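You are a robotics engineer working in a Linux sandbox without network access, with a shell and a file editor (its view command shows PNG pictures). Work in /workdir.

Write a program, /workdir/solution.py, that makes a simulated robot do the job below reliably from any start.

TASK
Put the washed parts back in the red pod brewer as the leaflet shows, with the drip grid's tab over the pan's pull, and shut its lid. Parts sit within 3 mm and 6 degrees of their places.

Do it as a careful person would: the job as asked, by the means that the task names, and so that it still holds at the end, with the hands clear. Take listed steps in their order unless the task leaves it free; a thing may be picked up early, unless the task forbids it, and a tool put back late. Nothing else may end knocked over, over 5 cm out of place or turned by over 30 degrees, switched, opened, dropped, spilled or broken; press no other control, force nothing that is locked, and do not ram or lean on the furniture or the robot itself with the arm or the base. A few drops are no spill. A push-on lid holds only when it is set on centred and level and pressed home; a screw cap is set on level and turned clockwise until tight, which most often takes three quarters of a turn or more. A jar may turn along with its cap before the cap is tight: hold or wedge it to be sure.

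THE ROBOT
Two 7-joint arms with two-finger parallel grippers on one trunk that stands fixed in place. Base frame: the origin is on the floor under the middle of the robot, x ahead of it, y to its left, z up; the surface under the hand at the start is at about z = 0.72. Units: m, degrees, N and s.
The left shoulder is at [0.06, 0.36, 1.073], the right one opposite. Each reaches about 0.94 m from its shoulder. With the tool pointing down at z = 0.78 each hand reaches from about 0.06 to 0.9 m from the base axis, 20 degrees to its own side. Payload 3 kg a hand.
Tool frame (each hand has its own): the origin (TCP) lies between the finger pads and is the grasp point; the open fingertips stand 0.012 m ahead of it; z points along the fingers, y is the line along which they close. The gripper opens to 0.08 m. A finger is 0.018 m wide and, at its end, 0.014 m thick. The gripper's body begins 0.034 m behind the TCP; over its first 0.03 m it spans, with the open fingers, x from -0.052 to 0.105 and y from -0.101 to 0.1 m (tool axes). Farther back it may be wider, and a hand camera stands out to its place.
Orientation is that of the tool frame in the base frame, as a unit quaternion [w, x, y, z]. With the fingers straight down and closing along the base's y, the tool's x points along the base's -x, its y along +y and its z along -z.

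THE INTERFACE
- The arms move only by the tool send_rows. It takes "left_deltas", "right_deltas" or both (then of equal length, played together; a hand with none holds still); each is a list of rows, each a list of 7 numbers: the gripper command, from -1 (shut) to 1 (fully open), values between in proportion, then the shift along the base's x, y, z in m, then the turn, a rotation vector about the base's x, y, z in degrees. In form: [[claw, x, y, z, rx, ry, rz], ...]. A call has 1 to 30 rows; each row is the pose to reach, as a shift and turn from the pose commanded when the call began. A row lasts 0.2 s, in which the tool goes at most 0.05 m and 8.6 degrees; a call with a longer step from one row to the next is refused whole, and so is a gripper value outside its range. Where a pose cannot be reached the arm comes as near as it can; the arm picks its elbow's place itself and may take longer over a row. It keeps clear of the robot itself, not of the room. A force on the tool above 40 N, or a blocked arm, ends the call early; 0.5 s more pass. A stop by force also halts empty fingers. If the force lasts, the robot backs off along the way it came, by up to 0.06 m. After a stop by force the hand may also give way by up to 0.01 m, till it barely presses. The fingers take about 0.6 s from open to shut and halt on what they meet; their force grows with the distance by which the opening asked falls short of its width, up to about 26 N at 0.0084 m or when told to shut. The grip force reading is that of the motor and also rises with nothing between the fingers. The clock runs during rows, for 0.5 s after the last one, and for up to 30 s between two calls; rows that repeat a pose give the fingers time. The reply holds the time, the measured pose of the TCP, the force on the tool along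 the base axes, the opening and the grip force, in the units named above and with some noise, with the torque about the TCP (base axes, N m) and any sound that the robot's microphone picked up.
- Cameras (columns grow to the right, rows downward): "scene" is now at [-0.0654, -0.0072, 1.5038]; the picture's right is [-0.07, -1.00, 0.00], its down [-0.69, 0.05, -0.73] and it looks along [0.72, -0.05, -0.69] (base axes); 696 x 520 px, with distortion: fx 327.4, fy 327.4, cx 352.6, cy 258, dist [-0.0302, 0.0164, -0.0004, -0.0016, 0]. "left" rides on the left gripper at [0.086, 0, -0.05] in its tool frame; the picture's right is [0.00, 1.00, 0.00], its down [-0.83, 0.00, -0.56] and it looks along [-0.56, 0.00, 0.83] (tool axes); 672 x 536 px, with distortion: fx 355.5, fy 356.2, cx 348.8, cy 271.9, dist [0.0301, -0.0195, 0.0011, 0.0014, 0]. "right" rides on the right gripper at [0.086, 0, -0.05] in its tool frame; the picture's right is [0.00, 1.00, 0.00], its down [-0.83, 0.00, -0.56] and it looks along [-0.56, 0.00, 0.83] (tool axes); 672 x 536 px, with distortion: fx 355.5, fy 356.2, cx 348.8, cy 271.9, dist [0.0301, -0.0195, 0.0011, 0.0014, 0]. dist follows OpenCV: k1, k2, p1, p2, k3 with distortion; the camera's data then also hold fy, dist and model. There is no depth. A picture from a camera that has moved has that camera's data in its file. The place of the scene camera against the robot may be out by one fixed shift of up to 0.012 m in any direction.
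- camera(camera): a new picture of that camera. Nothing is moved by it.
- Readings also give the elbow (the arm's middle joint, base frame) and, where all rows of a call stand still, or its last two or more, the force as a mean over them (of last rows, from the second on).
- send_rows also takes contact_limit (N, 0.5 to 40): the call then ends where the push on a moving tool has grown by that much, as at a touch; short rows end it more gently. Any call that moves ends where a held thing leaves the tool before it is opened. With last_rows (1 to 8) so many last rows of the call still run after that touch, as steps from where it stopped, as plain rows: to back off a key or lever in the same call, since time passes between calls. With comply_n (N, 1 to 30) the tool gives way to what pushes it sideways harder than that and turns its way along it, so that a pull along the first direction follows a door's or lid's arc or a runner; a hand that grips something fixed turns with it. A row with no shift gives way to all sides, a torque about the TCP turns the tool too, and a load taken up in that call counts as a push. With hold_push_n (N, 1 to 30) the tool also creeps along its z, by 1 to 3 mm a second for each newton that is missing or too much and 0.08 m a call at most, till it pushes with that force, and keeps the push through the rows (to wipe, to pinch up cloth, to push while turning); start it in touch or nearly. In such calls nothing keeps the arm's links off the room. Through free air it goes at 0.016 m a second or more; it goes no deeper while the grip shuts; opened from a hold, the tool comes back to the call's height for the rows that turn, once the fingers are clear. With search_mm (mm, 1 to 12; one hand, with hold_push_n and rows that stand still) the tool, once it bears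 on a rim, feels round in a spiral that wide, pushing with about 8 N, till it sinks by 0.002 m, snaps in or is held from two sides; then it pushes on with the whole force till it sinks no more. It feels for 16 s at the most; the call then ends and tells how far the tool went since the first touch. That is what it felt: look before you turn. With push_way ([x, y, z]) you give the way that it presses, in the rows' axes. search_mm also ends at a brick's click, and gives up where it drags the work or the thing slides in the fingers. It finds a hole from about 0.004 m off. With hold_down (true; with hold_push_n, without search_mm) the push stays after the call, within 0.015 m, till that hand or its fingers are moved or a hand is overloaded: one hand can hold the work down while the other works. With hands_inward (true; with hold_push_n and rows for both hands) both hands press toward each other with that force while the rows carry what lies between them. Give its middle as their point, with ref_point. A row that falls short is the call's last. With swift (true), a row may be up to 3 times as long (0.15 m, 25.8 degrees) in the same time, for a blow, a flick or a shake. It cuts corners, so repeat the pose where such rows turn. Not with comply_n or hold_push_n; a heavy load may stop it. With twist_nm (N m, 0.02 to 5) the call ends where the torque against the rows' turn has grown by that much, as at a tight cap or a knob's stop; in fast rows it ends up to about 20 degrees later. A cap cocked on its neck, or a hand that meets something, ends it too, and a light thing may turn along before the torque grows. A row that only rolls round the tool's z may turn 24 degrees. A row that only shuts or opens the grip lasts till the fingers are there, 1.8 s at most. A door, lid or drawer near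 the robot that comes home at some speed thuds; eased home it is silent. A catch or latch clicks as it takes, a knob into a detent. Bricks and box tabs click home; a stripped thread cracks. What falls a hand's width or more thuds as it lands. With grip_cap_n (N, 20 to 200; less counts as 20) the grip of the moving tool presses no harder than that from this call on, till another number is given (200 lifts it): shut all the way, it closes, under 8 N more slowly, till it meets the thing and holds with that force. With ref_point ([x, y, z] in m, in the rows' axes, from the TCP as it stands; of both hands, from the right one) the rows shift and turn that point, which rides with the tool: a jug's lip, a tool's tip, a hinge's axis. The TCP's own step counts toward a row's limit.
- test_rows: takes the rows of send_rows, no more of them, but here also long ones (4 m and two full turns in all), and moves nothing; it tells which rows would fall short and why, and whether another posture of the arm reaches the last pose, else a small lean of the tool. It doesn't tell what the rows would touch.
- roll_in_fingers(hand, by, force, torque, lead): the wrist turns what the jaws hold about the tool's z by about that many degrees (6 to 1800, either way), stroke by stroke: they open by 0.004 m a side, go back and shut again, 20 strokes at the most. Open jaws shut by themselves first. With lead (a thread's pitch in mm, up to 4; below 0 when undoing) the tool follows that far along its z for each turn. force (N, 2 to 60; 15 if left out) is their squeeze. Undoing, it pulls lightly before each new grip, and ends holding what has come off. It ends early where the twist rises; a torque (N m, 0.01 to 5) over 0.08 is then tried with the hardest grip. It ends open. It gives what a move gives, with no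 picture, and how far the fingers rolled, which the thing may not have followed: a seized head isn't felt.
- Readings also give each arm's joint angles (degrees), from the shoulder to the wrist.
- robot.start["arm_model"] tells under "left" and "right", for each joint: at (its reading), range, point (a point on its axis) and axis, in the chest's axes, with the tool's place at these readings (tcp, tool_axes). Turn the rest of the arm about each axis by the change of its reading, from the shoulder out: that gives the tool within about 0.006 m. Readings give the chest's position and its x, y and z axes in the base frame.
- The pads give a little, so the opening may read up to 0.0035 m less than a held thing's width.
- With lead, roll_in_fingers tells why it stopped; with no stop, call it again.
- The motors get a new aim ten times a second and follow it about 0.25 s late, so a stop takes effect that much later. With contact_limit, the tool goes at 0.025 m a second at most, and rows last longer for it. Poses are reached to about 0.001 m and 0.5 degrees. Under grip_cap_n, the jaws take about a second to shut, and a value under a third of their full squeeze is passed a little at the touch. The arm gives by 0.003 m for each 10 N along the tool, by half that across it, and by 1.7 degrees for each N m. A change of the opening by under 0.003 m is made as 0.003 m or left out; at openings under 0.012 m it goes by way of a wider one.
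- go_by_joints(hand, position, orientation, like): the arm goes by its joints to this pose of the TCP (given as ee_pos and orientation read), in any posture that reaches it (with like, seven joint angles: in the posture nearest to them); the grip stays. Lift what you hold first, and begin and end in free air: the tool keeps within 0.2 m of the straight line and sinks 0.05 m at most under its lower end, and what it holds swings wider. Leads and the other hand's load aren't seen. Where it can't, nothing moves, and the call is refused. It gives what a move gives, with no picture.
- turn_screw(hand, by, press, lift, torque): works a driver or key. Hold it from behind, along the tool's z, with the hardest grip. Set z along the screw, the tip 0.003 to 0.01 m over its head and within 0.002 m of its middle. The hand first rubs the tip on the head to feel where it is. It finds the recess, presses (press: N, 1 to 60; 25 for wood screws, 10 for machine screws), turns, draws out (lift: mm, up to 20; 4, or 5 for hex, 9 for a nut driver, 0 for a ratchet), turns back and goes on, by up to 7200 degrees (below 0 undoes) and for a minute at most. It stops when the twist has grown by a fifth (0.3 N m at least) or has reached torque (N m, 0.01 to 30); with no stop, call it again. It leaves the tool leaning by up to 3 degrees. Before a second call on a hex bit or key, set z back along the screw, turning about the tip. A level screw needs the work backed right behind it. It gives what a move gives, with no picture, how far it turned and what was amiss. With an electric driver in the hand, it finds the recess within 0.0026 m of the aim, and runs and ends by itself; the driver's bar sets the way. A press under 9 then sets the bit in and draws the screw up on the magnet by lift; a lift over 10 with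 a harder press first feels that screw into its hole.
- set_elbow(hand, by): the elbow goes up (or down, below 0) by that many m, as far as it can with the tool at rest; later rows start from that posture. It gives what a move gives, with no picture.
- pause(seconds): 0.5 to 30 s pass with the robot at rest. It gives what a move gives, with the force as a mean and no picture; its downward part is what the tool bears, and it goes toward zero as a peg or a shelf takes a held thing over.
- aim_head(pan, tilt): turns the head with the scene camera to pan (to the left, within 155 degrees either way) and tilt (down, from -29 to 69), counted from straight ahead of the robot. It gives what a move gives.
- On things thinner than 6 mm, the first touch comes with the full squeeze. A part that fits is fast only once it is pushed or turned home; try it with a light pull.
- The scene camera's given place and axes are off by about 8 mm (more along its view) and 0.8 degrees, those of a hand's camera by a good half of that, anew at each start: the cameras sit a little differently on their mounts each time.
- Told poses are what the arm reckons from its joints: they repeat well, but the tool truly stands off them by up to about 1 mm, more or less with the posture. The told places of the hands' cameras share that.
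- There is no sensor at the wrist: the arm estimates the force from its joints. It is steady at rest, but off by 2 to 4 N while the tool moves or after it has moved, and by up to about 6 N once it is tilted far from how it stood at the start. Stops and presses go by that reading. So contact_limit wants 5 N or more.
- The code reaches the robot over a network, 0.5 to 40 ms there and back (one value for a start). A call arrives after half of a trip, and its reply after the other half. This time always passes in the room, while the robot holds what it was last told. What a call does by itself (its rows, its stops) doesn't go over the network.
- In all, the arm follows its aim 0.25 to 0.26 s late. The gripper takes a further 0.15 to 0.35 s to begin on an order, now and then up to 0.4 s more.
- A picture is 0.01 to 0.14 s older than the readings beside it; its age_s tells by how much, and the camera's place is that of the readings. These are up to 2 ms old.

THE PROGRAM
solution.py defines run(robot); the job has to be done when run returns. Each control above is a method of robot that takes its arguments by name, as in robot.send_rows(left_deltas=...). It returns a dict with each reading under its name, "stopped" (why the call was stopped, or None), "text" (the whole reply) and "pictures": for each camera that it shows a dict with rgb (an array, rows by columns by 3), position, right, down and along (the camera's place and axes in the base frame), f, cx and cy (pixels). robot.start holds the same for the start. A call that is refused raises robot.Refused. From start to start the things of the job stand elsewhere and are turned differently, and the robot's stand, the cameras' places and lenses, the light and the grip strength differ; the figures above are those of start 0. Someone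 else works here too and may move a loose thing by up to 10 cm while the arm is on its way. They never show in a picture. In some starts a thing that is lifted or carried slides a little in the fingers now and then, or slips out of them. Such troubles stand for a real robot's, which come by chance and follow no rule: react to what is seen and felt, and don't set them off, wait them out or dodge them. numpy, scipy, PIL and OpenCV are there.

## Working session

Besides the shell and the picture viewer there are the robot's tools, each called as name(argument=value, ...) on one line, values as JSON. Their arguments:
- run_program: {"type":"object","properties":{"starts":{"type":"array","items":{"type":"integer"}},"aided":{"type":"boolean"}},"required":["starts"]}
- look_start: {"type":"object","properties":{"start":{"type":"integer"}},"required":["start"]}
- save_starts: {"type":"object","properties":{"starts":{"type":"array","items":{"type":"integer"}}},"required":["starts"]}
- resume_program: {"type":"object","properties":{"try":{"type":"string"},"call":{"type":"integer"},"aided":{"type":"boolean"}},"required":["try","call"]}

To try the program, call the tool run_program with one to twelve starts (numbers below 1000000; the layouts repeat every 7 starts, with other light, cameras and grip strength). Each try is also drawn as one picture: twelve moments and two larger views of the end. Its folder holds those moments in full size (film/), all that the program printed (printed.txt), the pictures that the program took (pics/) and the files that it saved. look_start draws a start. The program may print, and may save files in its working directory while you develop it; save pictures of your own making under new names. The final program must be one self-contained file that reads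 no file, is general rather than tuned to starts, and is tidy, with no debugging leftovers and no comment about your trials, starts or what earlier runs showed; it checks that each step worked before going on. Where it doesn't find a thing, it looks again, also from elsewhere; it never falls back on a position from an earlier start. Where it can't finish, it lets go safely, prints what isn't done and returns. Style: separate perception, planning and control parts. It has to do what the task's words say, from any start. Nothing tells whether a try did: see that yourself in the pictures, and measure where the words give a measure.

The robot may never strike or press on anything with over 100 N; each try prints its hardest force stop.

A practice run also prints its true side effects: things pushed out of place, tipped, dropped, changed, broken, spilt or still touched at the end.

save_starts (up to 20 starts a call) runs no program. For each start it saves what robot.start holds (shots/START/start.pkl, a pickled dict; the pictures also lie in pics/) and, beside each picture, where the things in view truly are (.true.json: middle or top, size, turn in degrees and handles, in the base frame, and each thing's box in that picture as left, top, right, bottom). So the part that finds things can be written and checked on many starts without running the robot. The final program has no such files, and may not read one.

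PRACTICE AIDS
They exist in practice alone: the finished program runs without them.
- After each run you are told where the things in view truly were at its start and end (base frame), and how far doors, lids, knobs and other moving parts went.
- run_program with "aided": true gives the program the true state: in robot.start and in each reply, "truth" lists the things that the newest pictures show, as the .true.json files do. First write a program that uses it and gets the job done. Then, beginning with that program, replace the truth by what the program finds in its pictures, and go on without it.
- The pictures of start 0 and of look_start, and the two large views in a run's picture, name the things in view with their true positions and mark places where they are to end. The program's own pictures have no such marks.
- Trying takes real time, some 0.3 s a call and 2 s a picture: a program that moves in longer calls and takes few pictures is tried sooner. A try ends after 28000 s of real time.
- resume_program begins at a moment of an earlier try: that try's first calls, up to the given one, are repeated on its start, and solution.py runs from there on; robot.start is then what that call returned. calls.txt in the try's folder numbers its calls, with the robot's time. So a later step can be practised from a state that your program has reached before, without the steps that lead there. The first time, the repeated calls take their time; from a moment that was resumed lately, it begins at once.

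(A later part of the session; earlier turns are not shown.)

```bash
cd /workdir && wc -l src/*.py && cat src/a_geometry.py src/b_shapes.py src/c_parts.py
```

```text
   89 src/a_geometry.py
  136 src/b_shapes.py
  116 src/c_parts.py
  161 src/d_vision.py
  270 src/e_locate.py
  341 src/f_plan.py
  110 src/g_control.py
  334 src/h_job.py
 1557 total
"""Reassembles the red pod brewer: pan, grid, tank, filter, cover, pod holder, then the lid.

Perception fits solid models of the parts to the edges in the hand cameras' pictures, planning
picks grips and collision-free ways, and control moves the arms under force limits. Every part is
measured in the fingers before it goes in, and measured again in its place after it is let go.
Units are metres, degrees and newtons; a pose is a 4 x 4 matrix.
"""
import itertools

import cv2
import numpy as np
from scipy.spatial.transform import Rotation

# ======================================================================================
# Geometry
# ======================================================================================

UP = np.array([0.0, 0.0, 1.0])


def pose(position=(0, 0, 0), rotation=None):
    result = np.eye(4)
    result[:3, 3] = position
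    if rotation is not None:
        result[:3, :3] = rotation
    return result


def shift(x=0.0, y=0.0, z=0.0):
    return pose((x, y, z))


def turn(axis, degrees):
    return pose(rotation=Rotation.from_euler(axis, degrees, degrees=True).as_matrix())


def flat(x, y, z, yaw):
    return shift(x, y, z) @ turn("z", yaw)


def inverse(frame):
    back = frame[:3, :3].T
    return pose(-back @ frame[:3, 3], back)


def apply(frame, points):
    return np.asarray(points) @ frame[:3, :3].T + frame[:3, 3]


def from_twist(vector):
    """The pose for a shift and a rotation vector (radians)."""
    return pose(vector[:3], Rotation.from_rotvec(vector[3:]).as_matrix())


def to_twist(frame):
    return np.r_[frame[:3, 3], Rotation.from_matrix(frame[:3, :3]).as_rotvec()]


def yaw_of(frame):
    return float(np.degrees(np.arctan2(frame[1, 0], frame[0, 0])))


def tilt_of(frame):
    return float(np.degrees(np.arccos(np.clip(frame[2, 2], -1, 1))))


def gap_between(a, b):
    """Distance and angle between two poses."""
    twist = to_twist(inverse(a) @ b)
    return float(np.linalg.norm(twist[:3])), float(np.degrees(np.linalg.norm(twist[3:])))


def wrap(angle, period=360.0):
    return (angle + period / 2) % period - period / 2


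def unit(vectors):
    return vectors / np.maximum(np.linalg.norm(vectors, axis=-1, keepdims=True), 1e-12)


def dot(a, b):
    return np.einsum("...i,...i->...", a, b)


def spread(metres, degrees):
    """Standard deviations of a twist, each given as one number or one for each axis."""
    return np.r_[np.broadcast_to(metres, 3), np.radians(np.broadcast_to(degrees, 3))]


# ======================================================================================
# Perception: models of the things
# ======================================================================================

COLOURS = {
    "table": (0.76, 0.76, 0.73), "black": (0.16, 0.16, 0.16), "red": (0.50, 0.13, 0.12),
    "blue": (0.14, 0.24, 0.56), "steel": (0.55, 0.56, 0.55), "cream": (0.72, 0.71, 0.65),
    "shade": (0.35, 0.35, 0.33), "glass": (0.30, 0.47, 0.54), "robot": (np.nan,) * 3,
}
GLASS_SHEEN = 0.22


class Shape:
    """Boxes and upright cylinders, with sample points along the edges that can be seen.

    An outline sample lies on the axis of a rounded edge between two faces and counts where the
    edge is a silhouette. A mark is a border between two colours on a surface.
    """

    def __init__(self, spacing=0.004):
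        self.spacing = spacing
        self.solids = []
        self._parts = []

    def _add(self, point, tangent, first, second, radius=0.0, side=0.0, mark=None):
        colours = [COLOURS[name] for name in mark] if mark else [0, 0]
        columns = [np.broadcast_to(v, point.shape) for v in (point, tangent, first, second, *colours)]
        self._parts.append(np.column_stack(columns + [np.full((len(point), 2), (radius, side))]))

    def _along(self, start, end):
        start, end = np.asarray(start, float), np.asarray(end, float)
        count = max(1, round(np.linalg.norm(end - start) / self.spacing))
        steps = (np.arange(count) + 0.5) / count
        return start + steps[:, None] * (end - start), unit(end - start)

    def _around(self, radius):
        count = round(2 * np.pi * radius / self.spacing)
        angles = 2 * np.pi * np.arange(count) / count
        radial = np.column_stack([np.cos(angles), np.sin(angles), 0 * angles])
        return radial, np.cross(UP, radial)

    def box_edges(self, x, y, z, bevel, top_bevel=None):
        corners, axes = np.sort([x, y, z]).T, np.eye(3)
        for axis, i, j in itertools.product(range(3), (0, 1), (0, 1)):
            a, b = (axis + 1) % 3, (axis + 2) % 3
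            first, second = (2 * i - 1) * axes[a], (2 * j - 1) * axes[b]
            radius = top_bevel if top_bevel is not None and (first + second)[2] > 0 else bevel
            ends = corners + [[bevel], [-bevel]] * axes[axis]
            ends[:, a], ends[:, b] = corners[i, a], corners[j, b]
            self._add(*self._along(*(ends - radius * (first + second))), first, second, radius)
        return self

    def box(self, x, y, z, colour, bevel=0.0, outline=True):
        self.solids.append((False, *np.sort([x, y, z]).T, colour))
        return self.box_edges(x, y, z, bevel) if outline else self

    def walls(self, x, y, z, thickness, colour, outline=True):
        for sign, wall_x, wall_y in zip((1, -1), x, y):
            self.box((wall_x, wall_x + sign * thickness), y, z, colour, outline=outline)
            self.box(x, (wall_y, wall_y + sign * thickness), z, colour, outline=outline)
        return self

    def cylinder(self, radius, z, colour, bevel=0.0):
        self.solids.append((True, np.array([-radius, -radius, z[0]]), np.array([radius, radius, z[1]]), colour))
        radial, tangent = self._around(radius)
        for sign, height in zip((-1, 1), z):
            centre = (radius - bevel) * radial + (height - sign * bevel) * UP
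            self._add(centre, tangent, radial, sign * UP, bevel)
            self._add(*self._along((z[0] + bevel) * UP, (z[1] - bevel) * UP), 0, 0, radius, sign)
        return self

    def line_mark(self, start, end, across, before, beyond):
        """On a top face: the colour changes from `before` to `beyond` in the direction `across`."""
        self._add(*self._along(start, end), across, UP, mark=(before, beyond))
        return self

    def ring_mark(self, centre, radius, inside, outside):
        radial, tangent = self._around(radius)
        self._add(centre + radius * radial, tangent, radial, UP, mark=(inside, outside))
        return self

    def done(self):
        table = np.vstack(self._parts) if self._parts else np.zeros((0, 20))
        self.point, self.tangent, self.first, self.second, self.inner, self.outer = np.split(table[:, :18], 6, axis=1)
        self.radius, self.side = table[:, 18], table[:, 19]
        self.is_mark = self.inner.any(axis=1)
        self.is_round, self.low, self.high = (np.array([s[i] for s in self.solids]) for i in range(3))
        self.colours = np.array([COLOURS[s[3]] for s in self.solids])
        self.is_glass = self.solids[0][3] == "glass"
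        self.bounds = np.array([self.low.min(axis=0), self.high.max(axis=0)])
        inside = np.abs(self.point[:, 2] - self.bounds[:, 2].mean()) + self.radius < np.ptp(self.bounds[:, 2]) / 2
        hull = ~self.is_mark & ((self.side == 0) | ((self.side > 0) & inside))
        self.balls = self.point[hull], self.radius[hull]
        return self

    def hit(self, eye, rays):
        """Distance along each ray to the first solid that it meets, and that solid's colour."""
        with np.errstate(divide="ignore", invalid="ignore"):
            ends = (np.stack([self.low, self.high]) - eye)[:, None] / rays[None, :, None]
        near, far = ends.min(axis=0).max(axis=2), ends.max(axis=0).min(axis=2)
        if self.is_round.any():
            a, b = dot(rays[:, :2], rays[:, :2])[:, None] + 1e-12, (rays[:, :2] @ eye[:2])[:, None]
            root = b * b - a * (eye[:2] @ eye[:2] - self.high[:, 0] ** 2)
            half = np.sqrt(np.maximum(root, 0))
            near = np.where(self.is_round, np.maximum(near, (-b - half) / a), near)
            far = np.where(self.is_round, np.minimum(far, (-b + half) / a), far)
        near = np.where((near < far) & (near > 0), near, np.inf)
        return near.min(axis=1), self.colours[near.argmin(axis=1)]

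    def distance(self, points):
        """Distance from each point to the nearest solid."""
        beyond = np.abs(points[:, None] - (self.low + self.high) / 2) - (self.high - self.low) / 2
        beyond = np.maximum(beyond, 0)
        across = np.hypot(beyond[..., 0], beyond[..., 1])
        radial = np.maximum(np.hypot(points[:, 0], points[:, 1])[:, None] - self.high[:, 0], 0)
        return np.hypot(np.where(self.is_round, radial, across), beyond[..., 2]).min(axis=1)


def both(half):
    return -half, half


class Body:
    """A shape at a pose in the base frame."""

    def __init__(self, shape, frame):
        self.shape, self.frame = shape, frame

    def distance(self, points):
        return self.shape.distance(apply(inverse(self.frame), points))

    def lowest(self):
        points, radius = self.shape.balls
        return float(np.min(apply(self.frame, points)[:, 2] - radius))


# Each thing's frame has its origin under its middle, x toward the brewer's back, y to its left.

def brewer_shape():
    shape = Shape(0.005)
    shape.box(both(0.1047), both(0.0557), (0, 0.012), "black", 0.0035)                # base
    shape.box((0.0011, 0.1017), both(0.0497), (0.003, 0.1997), "red", 0.0075)         # column
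    shape.box((-0.0768, 0.006), both(0.0449), (0.1482, 0.1997), "red")                # head
    shape.box((-0.0729, 0.002), both(0.0403), (0.141, 0.1482), "black")
    shape.ring_mark((-0.0351, 0, 0.1997), 0.0258, "black", "red")                     # well
    for sign in (1, -1):
        shape.box((-0.0926, 0.001), (sign * 0.049, sign * 0.0534), (0.012, 0.0217), "black", 0.001)    # rail
        shape.box((0.0094, 0.0244), (sign * 0.0334, sign * 0.0408), (0.1997, 0.2258), "red", 0.002)    # hinge
    shape.box((-0.0187, 0.0988), (-0.1277, -0.05), (0, 0.012), "black", 0.0035)       # tank seat
    return shape.walls((-0.0152, 0.0952), (-0.1242, -0.0633), (0.012, 0.0252), 0.0022, "black").done()


def lid_shape():
    """In the hinge's frame, shut."""
    shape = Shape().box((-0.0943, -0.0148), both(0.0451), (-0.001, 0.0052), "black", 0.0025)
    shape.box((-0.0943, -0.091), both(0.0451), (-0.0193, 0.002), "black", 0.001)
    for sign in (1, -1):
        shape.box((-0.0943, -0.0148), (sign * 0.042, sign * 0.0451), (-0.0193, 0.002), "black", 0.001)
    shape.box((-0.016, -0.0036), both(0.032), (-0.001, 0.0052), "black", outline=False)
    return shape.box((-0.1162, -0.0943), both(0.0218), (-0.0021, 0.0045), "steel", 0.002).done()


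def pan_shape():
    shape = Shape().walls(both(0.0546), both(0.0472), (0, 0.0254), 0.0023, "black")
    shape.box(both(0.0546), both(0.0472), (0, 0.002), "black", outline=False)
    return shape.box((-0.0796, -0.0526), both(0.0154), (0.0079, 0.0236), "black", 0.003).done()


def grid_shape():
    shape = Shape().box(both(0.0514), both(0.0437), (0, 0.0028), "steel")
    shape.box((-0.0505, -0.0455), both(0.016), (0.0028, 0.0195), "steel", 0.001)
    for y, (sign, x) in itertools.product(np.linspace(-0.035, 0.035, 8), ((-1, -0.040), (1, 0.045))):
        side = y + sign * 0.0017
        shape.line_mark((-0.040, side, 0.0028), (0.045, side, 0.0028), (0, sign, 0), "shade", "steel")
        shape.line_mark((x, y - 0.0017, 0.0028), (x, y + 0.0017, 0.0028), (sign, 0, 0), "shade", "steel")
    return shape.done()


def tank_shape():
    x, y, z = both(0.0519), both(0.0268), (0, 0.1602)
    shape = Shape().box_edges(x, y, z, 0.004, 0.0015).walls(x, y, z, 0.003, "glass", outline=False)
    return shape.box(x, y, (0, 0.004), "glass", outline=False).done()


def filter_shape():
    shape = Shape(0.002).cylinder(0.0161, (0, 0.010), "cream", 0.0018).cylinder(0.0161, (0.010, 0.0278), "black")
    shape.cylinder(0.0161, (0.0278, 0.0405), "cream", 0.002).cylinder(0.0115, (0.0365, 0.0462), "cream", 0.0005)
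    return shape.cylinder(0.0049, (0.0462, 0.1253), "blue").cylinder(0.010, (0.1253, 0.1461), "blue", 0.0022).done()


def cover_shape():
    shape = Shape().box(both(0.0527), both(0.0278), (0.008, 0.0118), "black", 0.0015)
    shape.box(both(0.048), both(0.022), (0, 0.010), "black", 0.002)
    return shape.box(both(0.0237), both(0.0055), (0.009, 0.027), "black", 0.002).done()


def holder_shape():
    shape = Shape(0.002).cylinder(0.0254, (0.008, 0.0641), "cream", 0.0006).cylinder(0.020, (0, 0.008), "shade")
    return shape.ring_mark((0, 0, 0.0641), 0.0213, "shade", "cream").done()


def tones(colours, table=COLOURS["table"]):
    """How much brighter and how much bluer than the table colours are, as logarithms."""
    relative = np.log(colours + 0.06) - np.log(np.float32(table) + 0.06)
    return relative @ np.float32((0.3, 0.5, 0.2)), relative[..., 2] - relative[..., 0]


# Shades in which one kind of thing stands out; a step of 1 is a clear edge.

def by_darkness(bright, blue):
    return np.clip(bright, -1.4, 0) / 0.5


def by_blackness(bright, blue):
    return np.clip(bright - 2 * np.minimum(blue + 0.2, 0), -1.3, -0.3) / 0.5


def by_greyness(bright, blue):
    return np.clip(bright, -1.0, 0.4) / 0.14


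def by_tint(bright, blue):
    return np.clip(blue, 0.02, 0.25) / 0.07


def by_blueness(bright, blue):
    return np.clip(blue, 0.2, 1.0) / 0.4 + np.clip(bright, -1.0, -0.3) / -0.6


class Kind:
    """A kind of thing. It looks the same after a turn of `period` degrees (0: after any turn)."""

    def __init__(self, name, shape, period, shade):
        self.name, self.shape, self.period, self.shade = name, shape, period, shade
        self.middle = shape.bounds.mean(axis=0)


BREWER = Kind("brewer", brewer_shape(), 360, by_darkness)
LID = Kind("lid", lid_shape(), 360, by_blackness)
PAN = Kind("drip pan", pan_shape(), 360, by_blackness)
GRID = Kind("drip grid", grid_shape(), 360, by_greyness)
TANK = Kind("water tank", tank_shape(), 180, by_tint)
FILTER = Kind("water filter", filter_shape(), 0, by_blueness)
COVER = Kind("tank cover", cover_shape(), 180, by_blackness)
HOLDER = Kind("pod holder", holder_shape(), 0, by_greyness)

HINGE = shift(0.017, 0, 0.219)
LID_OPEN = 105.0
TABLE_HEIGHT = 0.72
TABLE_AREA = ((0.52, 1.0), (-0.6, 0.52))
```

```bash
cd /workdir && cat src/d_vision.py src/e_locate.py
```

```text
# ======================================================================================
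# Perception: pictures and edges
# ======================================================================================

MOUNT = pose((0.086, 0, -0.05), np.array([[0, 1, 0], [-0.8264, 0, -0.5631], [-0.5631, 0, 0.8264]]).T)


def finger_shape(gap):
    """What the fingers hide from their own camera, in the tool frame."""
    shape = Shape()
    for sign in (1, -1):
        inner = gap / 2 - 0.002
        shape.box(both(0.012), (sign * inner, sign * (inner + 0.020)), (-0.015, 0.014), "robot", outline=False)
        shape.box(both(0.014), (sign * inner, sign * (inner + 0.034)), (-0.040, -0.004), "robot", outline=False)
    return shape.done()


class Calibration:
    """A hand camera's pose relative to its told pose, and the pixels by which bright bleeds into dark."""

    def __init__(self):
        self.error, self.bleed = np.eye(4), 0.3


class View:
    """A picture from a hand camera."""

    def __init__(self, picture, gap, calibration):
        self.rgb = picture["rgb"].astype(np.float32) / 255
        axes = np.column_stack([picture["right"], picture["down"], picture["along"]])
        self.told = pose(picture["position"], Rotation.from_matrix(axes).as_matrix())
        self.tool = self.told @ inverse(MOUNT)
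        self.calibration = calibration
        self.focal = np.array([picture["f"], picture.get("fy", picture["f"])])
        self.centre = np.array([picture["cx"], picture["cy"]])
        self.lens = np.asarray(picture.get("dist", np.zeros(5)), float)
        self.fingers = Body(finger_shape(gap), self.tool)

    @property
    def camera(self):
        return self.told @ self.calibration.error

    def pixels(self, local):
        """Projects points that are given in the camera's frame."""
        k1, k2, p1, p2, k3 = self.lens
        depth = np.maximum(local[..., 2], 1e-3)
        x, y = np.clip(local[..., 0] / depth, -1.3, 1.3), np.clip(local[..., 1] / depth, -1.3, 1.3)
        r2 = x * x + y * y
        gain = 1 + r2 * (k1 + r2 * (k2 + r2 * k3)) + 2 * (p1 * y + p2 * x)
        return np.stack([x * gain + p2 * r2, y * gain + p1 * r2], axis=-1) * self.focal + self.centre

    def project(self, points):
        return self.pixels(apply(inverse(self.camera), points))

    def shows(self, pixels, margin=6):
        return ((pixels >= margin) & (pixels < np.array(self.rgb.shape[1::-1]) - margin)).all(axis=-1)

    def sample(self, pixels):
        grid = pixels.astype(np.float32)
        return cv2.remap(self.rgb, grid[..., 0], grid[..., 1], cv2.INTER_LINEAR, borderMode=cv2.BORDER_REPLICATE)

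    def table_colour(self):
        points = [(x, y, TABLE_HEIGHT) for x in np.arange(*TABLE_AREA[0], 0.01) for y in np.arange(*TABLE_AREA[1], 0.01)]
        pixels = self.project(np.array(points))
        pixels = pixels[self.shows(pixels)]
        colours = self.sample(pixels[None])[0] if len(pixels) > 20 else self.rgb[::16, ::16].reshape(-1, 3)
        low, high = np.percentile(colours.min(axis=1), (55, 90))
        return np.median(colours[(colours.min(axis=1) >= low) & (colours.min(axis=1) <= high)], axis=0)


def trace(eye, targets, bodies):
    """Depth and colour of what is seen toward each target, and the depth of glass on the way."""
    rays = unit(targets - eye)
    depth, glass = np.full((2, len(rays)), np.inf)
    colour = np.tile(COLOURS["table"], (len(rays), 1))
    for body in bodies:
        reach, tone = body.shape.hit(apply(inverse(body.frame), eye), rays @ body.frame[:3, :3])
        if body.shape.is_glass:
            glass = np.minimum(glass, reach)
        else:
            colour[reach < depth] = tone[reach < depth]
            depth = np.minimum(depth, reach)
    colour[glass < depth] = colour[glass < depth] * COLOURS["glass"] + GLASS_SHEEN
    return depth, colour, glass


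class Edges:
    """The edge samples of a body that a view should show, with the colour step across each."""

    def __init__(self, view, body, others=(), stride=1):
        shape, camera = body.shape, view.camera
        eye = apply(inverse(body.frame), camera[:3, 3])
        index = np.arange(0, len(shape.point), stride)
        point, tangent, first, second = (a[index] for a in (shape.point, shape.tangent, shape.first, shape.second))
        radius, side, is_mark = shape.radius[index, None], shape.side[index], shape.is_mark[index]
        sight = eye - point
        sight_across = sight - dot(sight, tangent)[:, None] * tangent
        lateral = unit(np.cross(tangent, sight_across))
        lateral *= np.where(side != 0, side, np.sign(dot(lateral, first + second * ~is_mark[:, None])))[:, None]
        sine = np.minimum(radius / np.linalg.norm(sight_across, axis=1, keepdims=True), 1)
        normal = sine * unit(sight_across) + np.sqrt(1 - sine ** 2) * lateral
        on_outline = (dot(normal, first) >= 0) & (dot(normal, second) >= 0)
        keep = np.where(is_mark, dot(unit(sight), second) > 0.2, on_outline)
        surface = point + radius * normal
        keep &= view.shows(view.project(apply(body.frame, surface)))
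        corner = np.where(side[:, None] != 0, surface, point + radius * (first + second))
        index, surface, corner, lateral, tangent, is_mark = (
            a[keep] for a in (index, surface, corner, lateral, tangent, is_mark))

        distance = np.linalg.norm(corner - eye, axis=1)
        probes = np.vstack([corner - 0.0004 * lateral, corner + 0.0004 * lateral, corner + 0.0018 * lateral])
        depth, colour, glass = trace(camera[:3, 3], apply(body.frame, probes), [body, view.fingers, *others])
        colour = colour.reshape(3, -1, 3)
        cover = (depth if shape.is_glass else np.minimum(depth, glass)).reshape(3, -1)
        inner, outer = np.where(is_mark[:, None], [shape.inner[index], shape.outer[index]], colour[:2])
        keep = (cover[:2] > distance - 0.004 - shape.radius[index] / 4).all(axis=0) & ~np.isnan(colour).any(axis=(0, 2))
        keep &= is_mark | (np.abs(colour[2] - colour[1]).max(axis=1) < 0.1)
        keep &= np.linalg.norm(outer - inner, axis=1) > 0.15

        self.view = view
        self.inner, self.outer, self.cue = inner[keep], outer[keep], (outer - inner)[keep]
        self.polarity = np.sign(self.cue.sum(axis=1)) * ~is_mark[keep]
        self.points = apply(body.frame, surface[keep])
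        self.pixel = view.project(self.points)
        self.along = unit(view.project(self.points + 1e-3 * tangent[keep] @ body.frame[:3, :3].T) - self.pixel)
        outward = view.project(self.points + 1e-3 * lateral[keep] @ body.frame[:3, :3].T) - self.pixel
        self.normal = self.along[:, ::-1] * (1, -1)
        self.normal *= np.sign(dot(self.normal, outward))[:, None]

    def __len__(self):
        return len(self.points)

    def search(self, reach):
        """Finds each edge in the picture, within `reach` pixels of where it is expected."""
        self.offset, self.found = np.zeros(len(self)), np.zeros(len(self), bool)
        if not len(self):
            return self
        steps = np.arange(-reach - 3, reach + 3.01, 0.5)
        line = self.pixel[:, None] + steps[:, None] * self.normal[:, None]
        colours = sum(self.view.sample(line + s * self.along[:, None]) for s in (-2, -1, 0, 1, 2)) / 5
        signal = dot(colours, (self.cue / dot(self.cue, self.cue)[:, None])[:, None])
        kernel = np.arange(-5, 6) * np.exp(-np.arange(-5, 6) ** 2 / 8)
        slope = cv2.filter2D(signal, -1, kernel[None] / kernel[6:].sum())[:, 5:-5]
        steps = steps[6:-6]
        left, middle, right = slope[:, :-2], slope[:, 1:-1], slope[:, 2:]
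        merit = np.where((middle >= left) & (middle > right), np.minimum(middle, 0.6), 0)
        pick = np.arange(len(self)), (merit * np.exp(-(steps / reach) ** 2)).argmax(axis=1)
        bend = np.minimum(left[pick] - 2 * middle[pick] + right[pick], -1e-9)
        self.found = merit[pick] > 0.15
        self.offset = steps[pick[1]] + 0.25 * (left[pick] - right[pick]) / bend
        self.offset += self.view.calibration.bleed * self.polarity
        return self

    def gradient(self):
        """How far each sample moves across its edge, in pixels for each metre of a base-frame shift."""
        camera = self.view.camera
        local = apply(inverse(camera), self.points)
        across = self.normal * self.view.focal / local[:, 2:]
        return np.column_stack([across, -dot(across, local[:, :2]) / local[:, 2]]) @ camera[:3, :3].T


# ======================================================================================
# Perception: finding and fitting poses
# ======================================================================================

CERTAIN = 0.7       # the support from which a thing counts as found

# How far a guessed pose may be out, along and about each axis.
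ON_TABLE = spread((0.02, 0.02, 0.0005), (0.1, 0.1, 20))
IN_PLACE = spread((0.0006, 0.0006, 0.0001), (0.05, 0.05, 0.5))
IN_FINGERS = spread((0.005, 0.0004, 0.005), (0.5, 10, 0.7))
AS_GRIPPED = spread((0.001, 0.0003, 0.0005), (0.15, 0.8, 0.4))
ANYHOW = spread(0.004, 3)
STEADY = spread(0.0007, 0.12)
SHIFTED = spread((0.02, 0.02, 0.0005), (0.05, 0.05, 5))
HINGED = spread(0.0002, (0.03, 5, 0.03))


class Unknown:
    """A body whose pose is to be fitted, and how far it may shift along and turn about an anchor's axes."""

    def __init__(self, body, sigma, anchor=None):
        self.body, self.sigma = body, sigma
        self.anchor = body.frame.copy() if anchor is None else anchor
        self.mounted = inverse(self.anchor) @ body.frame
        self.twist = np.zeros(6)

    def advance(self, step):
        self.twist += step
        self.body.frame = self.anchor @ from_twist(self.twist) @ self.mounted


def twist_columns(edges, gradient, frame):
    return np.hstack([gradient @ frame[:3, :3], np.cross(edges.points - frame[:3, 3], gradient) @ frame[:3, :3]])


def fit(views, unknowns, scenery, reaches=(5, 3, 2.5), calibration=None):
    """Moves the unknown bodies, and corrects `calibration` if given, till model and picture edges meet."""
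    bodies = [u.body for u in unknowns] + list(scenery)
    for reach in reaches:
        sigma, value = [u.sigma for u in unknowns], [u.twist for u in unknowns]
        if calibration is not None:
            sigma += [spread(0.005, 0.5), [0.15]]
            value += [to_twist(calibration.error), [calibration.bleed - 0.3]]
        weight, value = np.concatenate(sigma) ** -2.0, np.concatenate(value)
        rows, offsets = [], []
        for view, (k, unknown) in itertools.product(views, enumerate(unknowns)):
            edges = Edges(view, unknown.body, [b for b in bodies if b is not unknown.body]).search(reach)
            gradient, row = edges.gradient(), np.zeros((len(edges), len(value)))
            row[:, 6 * k:6 * k + 6] = twist_columns(edges, gradient, unknown.anchor @ shift(*unknown.twist[:3]))
            if calibration is not None:
                row[:, -7:-1], row[:, -1] = -twist_columns(edges, gradient, view.camera), -edges.polarity
            rows.append(row[edges.found])
            offsets.append(edges.offset[edges.found])
        rows, offsets, step = np.vstack(rows), np.concatenate(offsets), np.zeros(len(value))
        for scale in np.geomspace(reach / 2, max(reach / 8, 0.4), 6):
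            weighted = rows.T / (1 + ((offsets - rows @ step) / scale) ** 2)
            step = np.linalg.solve(weighted @ rows + np.diag(weight), weighted @ offsets - weight * value)
        for k, unknown in enumerate(unknowns):
            unknown.advance(step[6 * k:6 * k + 6])
        if calibration is not None:
            calibration.error = calibration.error @ from_twist(step[-7:-1])
            calibration.bleed += step[-1]


def agreement(views, body, scenery):
    """How many of the body's edge samples the pictures bear out, and how many they should."""
    searched = [Edges(view, body, scenery).search(2.5) for view in views]
    return sum(np.sum(e.found & (np.abs(e.offset) < 1.0)) for e in searched), sum(len(e) for e in searched)


def support(views, body, scenery):
    agreeing, expected = agreement(views, body, scenery)
    return float(agreeing / max(expected, 0.08 * len(body.shape.point)))


class Matcher:
    """Scores many poses of a thing at once, by edges of the right slant within `slack` pixels."""

    BINS = 16

    def __init__(self, view, kind, slack):
        self.view, self.kind = view, kind
        image = cv2.GaussianBlur(kind.shade(*tones(cv2.GaussianBlur(view.rgb, (0, 0), 0.7), view.table_colour())), (0, 0), 0.8)
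        dx, dy = (cv2.Sobel(image, cv2.CV_32F, *order) / 2.5 for order in ((1, 0), (0, 1)))
        strength = np.clip(np.hypot(dx, dy) * 1.5 - 0.5, 0, 1)
        slant = np.arctan2(dy, dx)
        disc = cv2.getStructuringElement(cv2.MORPH_ELLIPSE, (2 * slack + 1, 2 * slack + 1))
        layers = []
        for angle in 2 * np.pi * np.arange(self.BINS) / self.BINS:
            layer = strength * (np.cos(slant - angle) > 0.92)
            layers.append(cv2.GaussianBlur(cv2.dilate(layer.astype(np.float32), disc), (0, 0), slack / 2))
        self.layers = np.pad(np.array(layers), ((0, 0), (1, 1), (1, 1)))

    def best(self, frame, shifts, scenery=(), stride=1):
        """The score and pose of the best among the given base-frame shifts of `frame`."""
        edges = Edges(self.view, Body(self.kind.shape, frame), scenery, stride)
        rise = self.kind.shade(*tones(edges.outer)) - self.kind.shade(*tones(edges.inner))
        used = np.abs(rise) > 0.7
        normal = edges.normal[used] * np.sign(rise[used, None])
        bins = np.round(np.arctan2(normal[:, 1], normal[:, 0]) * self.BINS / (2 * np.pi)).astype(int) % self.BINS
        camera = self.view.camera
        local = apply(inverse(camera), edges.points[used]) + (shifts @ camera[:3, :3])[:, None]
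        pixel = np.clip(self.view.pixels(local.astype(np.float32)) + 1.5, 0, np.array(self.layers.shape[:0:-1]) - 1)
        scores = self.layers[bins, pixel[..., 1].astype(int), pixel[..., 0].astype(int)].sum(axis=1)
        scores /= max(used.sum(), 0.06 * len(self.kind.shape.point) / stride) + 3
        return float(scores.max()), pose(shifts[scores.argmax()]) @ frame


def lattice(extent, step, first=(1, 0, 0), second=(0, 1, 0)):
    ticks = np.arange(-extent, extent + 1e-9, step)
    return (ticks[:, None, None] * np.array(first) + ticks[:, None] * np.array(second)).reshape(-1, 3)


def leading(scored, count, apart):
    """The best poses that lie at least `apart` or 25 degrees from each other."""
    chosen = []
    for _, frame in sorted(scored, key=lambda entry: -entry[0]):
        if all(d > apart or a > 25 for d, a in (gap_between(frame, other) for other in chosen)):
            chosen.append(frame)
        if len(chosen) == count:
            break
    return chosen


def fitted(views, kind, frame, sigma, scenery, anchor=None, reaches=(6, 4, 3, 2.5)):
    """The support and pose of one thing, fitted from a guess."""
    body = Body(kind.shape, frame)
    fit(views, [Unknown(body, sigma, anchor)], scenery, reaches)
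    return support(views, body, scenery), body.frame


def best_of(results):
    return max(results, key=lambda result: result[0], default=(0.0, None))


def overlaps(kind, frame, scenery):
    points = apply(frame, kind.middle + 0.8 * (kind.shape.point[::4] - kind.middle))
    return any(np.mean(b.distance(points) == 0) > 0.03 for b in scenery)


def refine_on_table(view, kind, guesses, scenery, extent=0.012):
    """The support and pose of the best fit near any of the guesses."""
    matcher, results = Matcher(view, kind, 2), []
    for guess in guesses:
        anchor = pose(guess[:3, 3])
        turns = np.arange(-9, 10, 3) if kind.period else [0]
        scored = [matcher.best(anchor @ turn("z", a) @ inverse(anchor) @ guess, lattice(extent, 0.002), scenery)
                  for a in turns]
        results += [fitted([view], kind, f, ON_TABLE, scenery, pose(f[:3, 3])) for f in leading(scored, 2, 0.005)]
    return best_of((quality * min(1.0, share_in_sight(view, Body(kind.shape, frame), scenery) / 0.6), frame)
                   for quality, frame in results if not overlaps(kind, frame, scenery))


def find_on_table(view, kind, height, scenery, area):
    """Searches the part of the table in `area` (x and y limits) for an upright thing."""
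    matcher, cell = Matcher(view, kind, 4), 0.08
    stride = len(kind.shape.point) // 350 + 1
    yaws = np.arange(-kind.period / 2, kind.period / 2, 12) if kind.period else [0]
    scored = []
    for x, y in itertools.product(*(np.arange(low + cell / 2, high + cell / 2, cell) for low, high in area)):
        if view.shows(view.project(np.array([x, y, height])), -20):
            scored += [matcher.best(flat(x, y, height, yaw), lattice(cell / 2, 0.008), (), stride) for yaw in yaws]
    scored = [entry for entry in sorted(scored, key=lambda entry: -entry[0])[:80]
              if not overlaps(kind, entry[1], scenery)]
    return refine_on_table(view, kind, leading(scored, 5, 0.02), scenery)


def find_in_fingers(view, kind, tool, hold, scenery):
    """The support and pose of a part that has slid or turned between the pads."""
    matcher = Matcher(view, kind, 2)
    shifts = lattice(0.012, 0.001, tool[:3, 0], tool[:3, 2])
    scored = [matcher.best(tool @ turn("y", a) @ hold, shifts, scenery) for a in np.arange(-30, 30.1, 1.5)]
    guesses = [tool @ hold] + leading(scored, 3, 0.003)
    return best_of(fitted([view], kind, frame, IN_FINGERS, scenery, tool) for frame in guesses)


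def share_in_sight(view, body, scenery):
    """Roughly how much of a body is within the picture and not hidden."""
    points = apply(body.frame, body.shape.point[::6])
    eye = view.camera[:3, 3]
    depth, _, glass = trace(eye, points, [view.fingers, *(b for b in scenery if b is not body)])
    free = np.minimum(depth, glass) > np.linalg.norm(points - eye, axis=1)
    return float(np.mean(free & view.shows(view.project(points))))


class Scene:
    """What is known of the table and the things on it."""

    def __init__(self):
        self.table = TABLE_HEIGHT
        self.brewer = None          # its pose
        self.lid = LID_OPEN         # its angle
        self.loose = {}             # the poses of parts that lie about
        self.seated = {}            # the poses of parts in the brewer, in the brewer's frame

    def frame(self, kind):
        if kind is BREWER:
            return self.brewer
        if kind is LID:
            return self.brewer @ HINGE @ turn("y", self.lid)
        return self.brewer @ self.seated[kind] if kind in self.seated else self.loose[kind]

    def bodies(self, *without):
        kinds = [BREWER, LID, *self.seated, *self.loose] if self.brewer is not None else []
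        return [Body(kind.shape, self.frame(kind)) for kind in kinds if kind not in without]

    def place(self, step):
        return self.frame(step.parent) @ step.place

    def brewer_in(self, view, others=()):
        """The brewer's pose as this view has it, with its arm's own small errors; None if not seen."""
        quality, frame = fitted([view], BREWER, self.brewer, STEADY, [*self.bodies(BREWER), *others], None, (4, 2.5))
        print('(brewer', round(quality, 2), np.round(to_twist(inverse(self.brewer) @ frame)[:3] * 1e3, 1), end=') ')
        return frame if quality > 0.5 else None

    def tie_brewer_to(self, view, others=()):
        seen = self.brewer_in(view, others)
        self.brewer = self.brewer if seen is None else seen

    def tie_to_brewer(self, view, others=()):
        seen = self.brewer_in(view, others)
        if seen is not None:
            view.told = self.brewer @ inverse(seen) @ view.told
        return seen is not None

    def track_brewer(self, view):
        """Measures the brewer afresh, also if it has been shifted; returns whether it was found."""
        for reaches in ((5, 3, 2.5), (24, 16, 10, 6, 3, 2.5)):
            before = self.brewer
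            for reach in reaches:
                quality, self.brewer = fitted([view], BREWER, self.brewer, SHIFTED, self.bodies(BREWER, LID), None, [reach])
            print('track', round(quality, 2), np.round(to_twist(inverse(before) @ self.brewer) * F, 1))
            if quality > 0.6:
                return True
            self.brewer = before
        return False

    def read_lid(self, view):
        """Measures the lid's angle; returns whether the lid was found."""
        hinge, scenery = self.brewer @ HINGE, self.bodies(LID)
        quality, frame = best_of(fitted([view], LID, hinge @ turn("y", angle), HINGED, scenery, None, (8, 4, 2.5))
                                 for angle in np.linspace(0, LID_OPEN, 22))
        if quality > 0.5:
            self.lid = np.degrees(to_twist(inverse(hinge) @ frame)[4])
        print('lid', round(quality, 2), self.lid)
        return quality > 0.5

    def spot(self, view, kind, area):
        """Looks for a loose part within `area`; returns whether it is there."""
        quality, frame = find_on_table(view, kind, self.table, self.bodies(kind), area)
        if quality > CERTAIN:
            self.loose[kind] = frame
        return quality > CERTAIN

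    def follow(self, view, kind):
        """Measures a loose part afresh, also if it has been moved; returns whether it was found."""
        quality, frame = refine_on_table(view, kind, [self.loose[kind]], self.bodies(kind))
        if quality > CERTAIN or (quality > 0.55 and gap_between(frame, self.loose[kind])[0] < 0.002):
            self.loose[kind] = frame
            return True
        return self.spot(view, kind, [(c - 0.12, c + 0.12) for c in self.loose[kind][:2, 3]])

    def review(self, view, *without):
        """Follows those loose parts that the view should show and does not."""
        for kind in [k for k in self.loose if k not in without]:
            agreeing, expected = agreement([view], Body(kind.shape, self.loose[kind]), self.bodies(kind))
            if expected > 50 and agreeing < 0.25 * expected:
                self.follow(view, kind)
```

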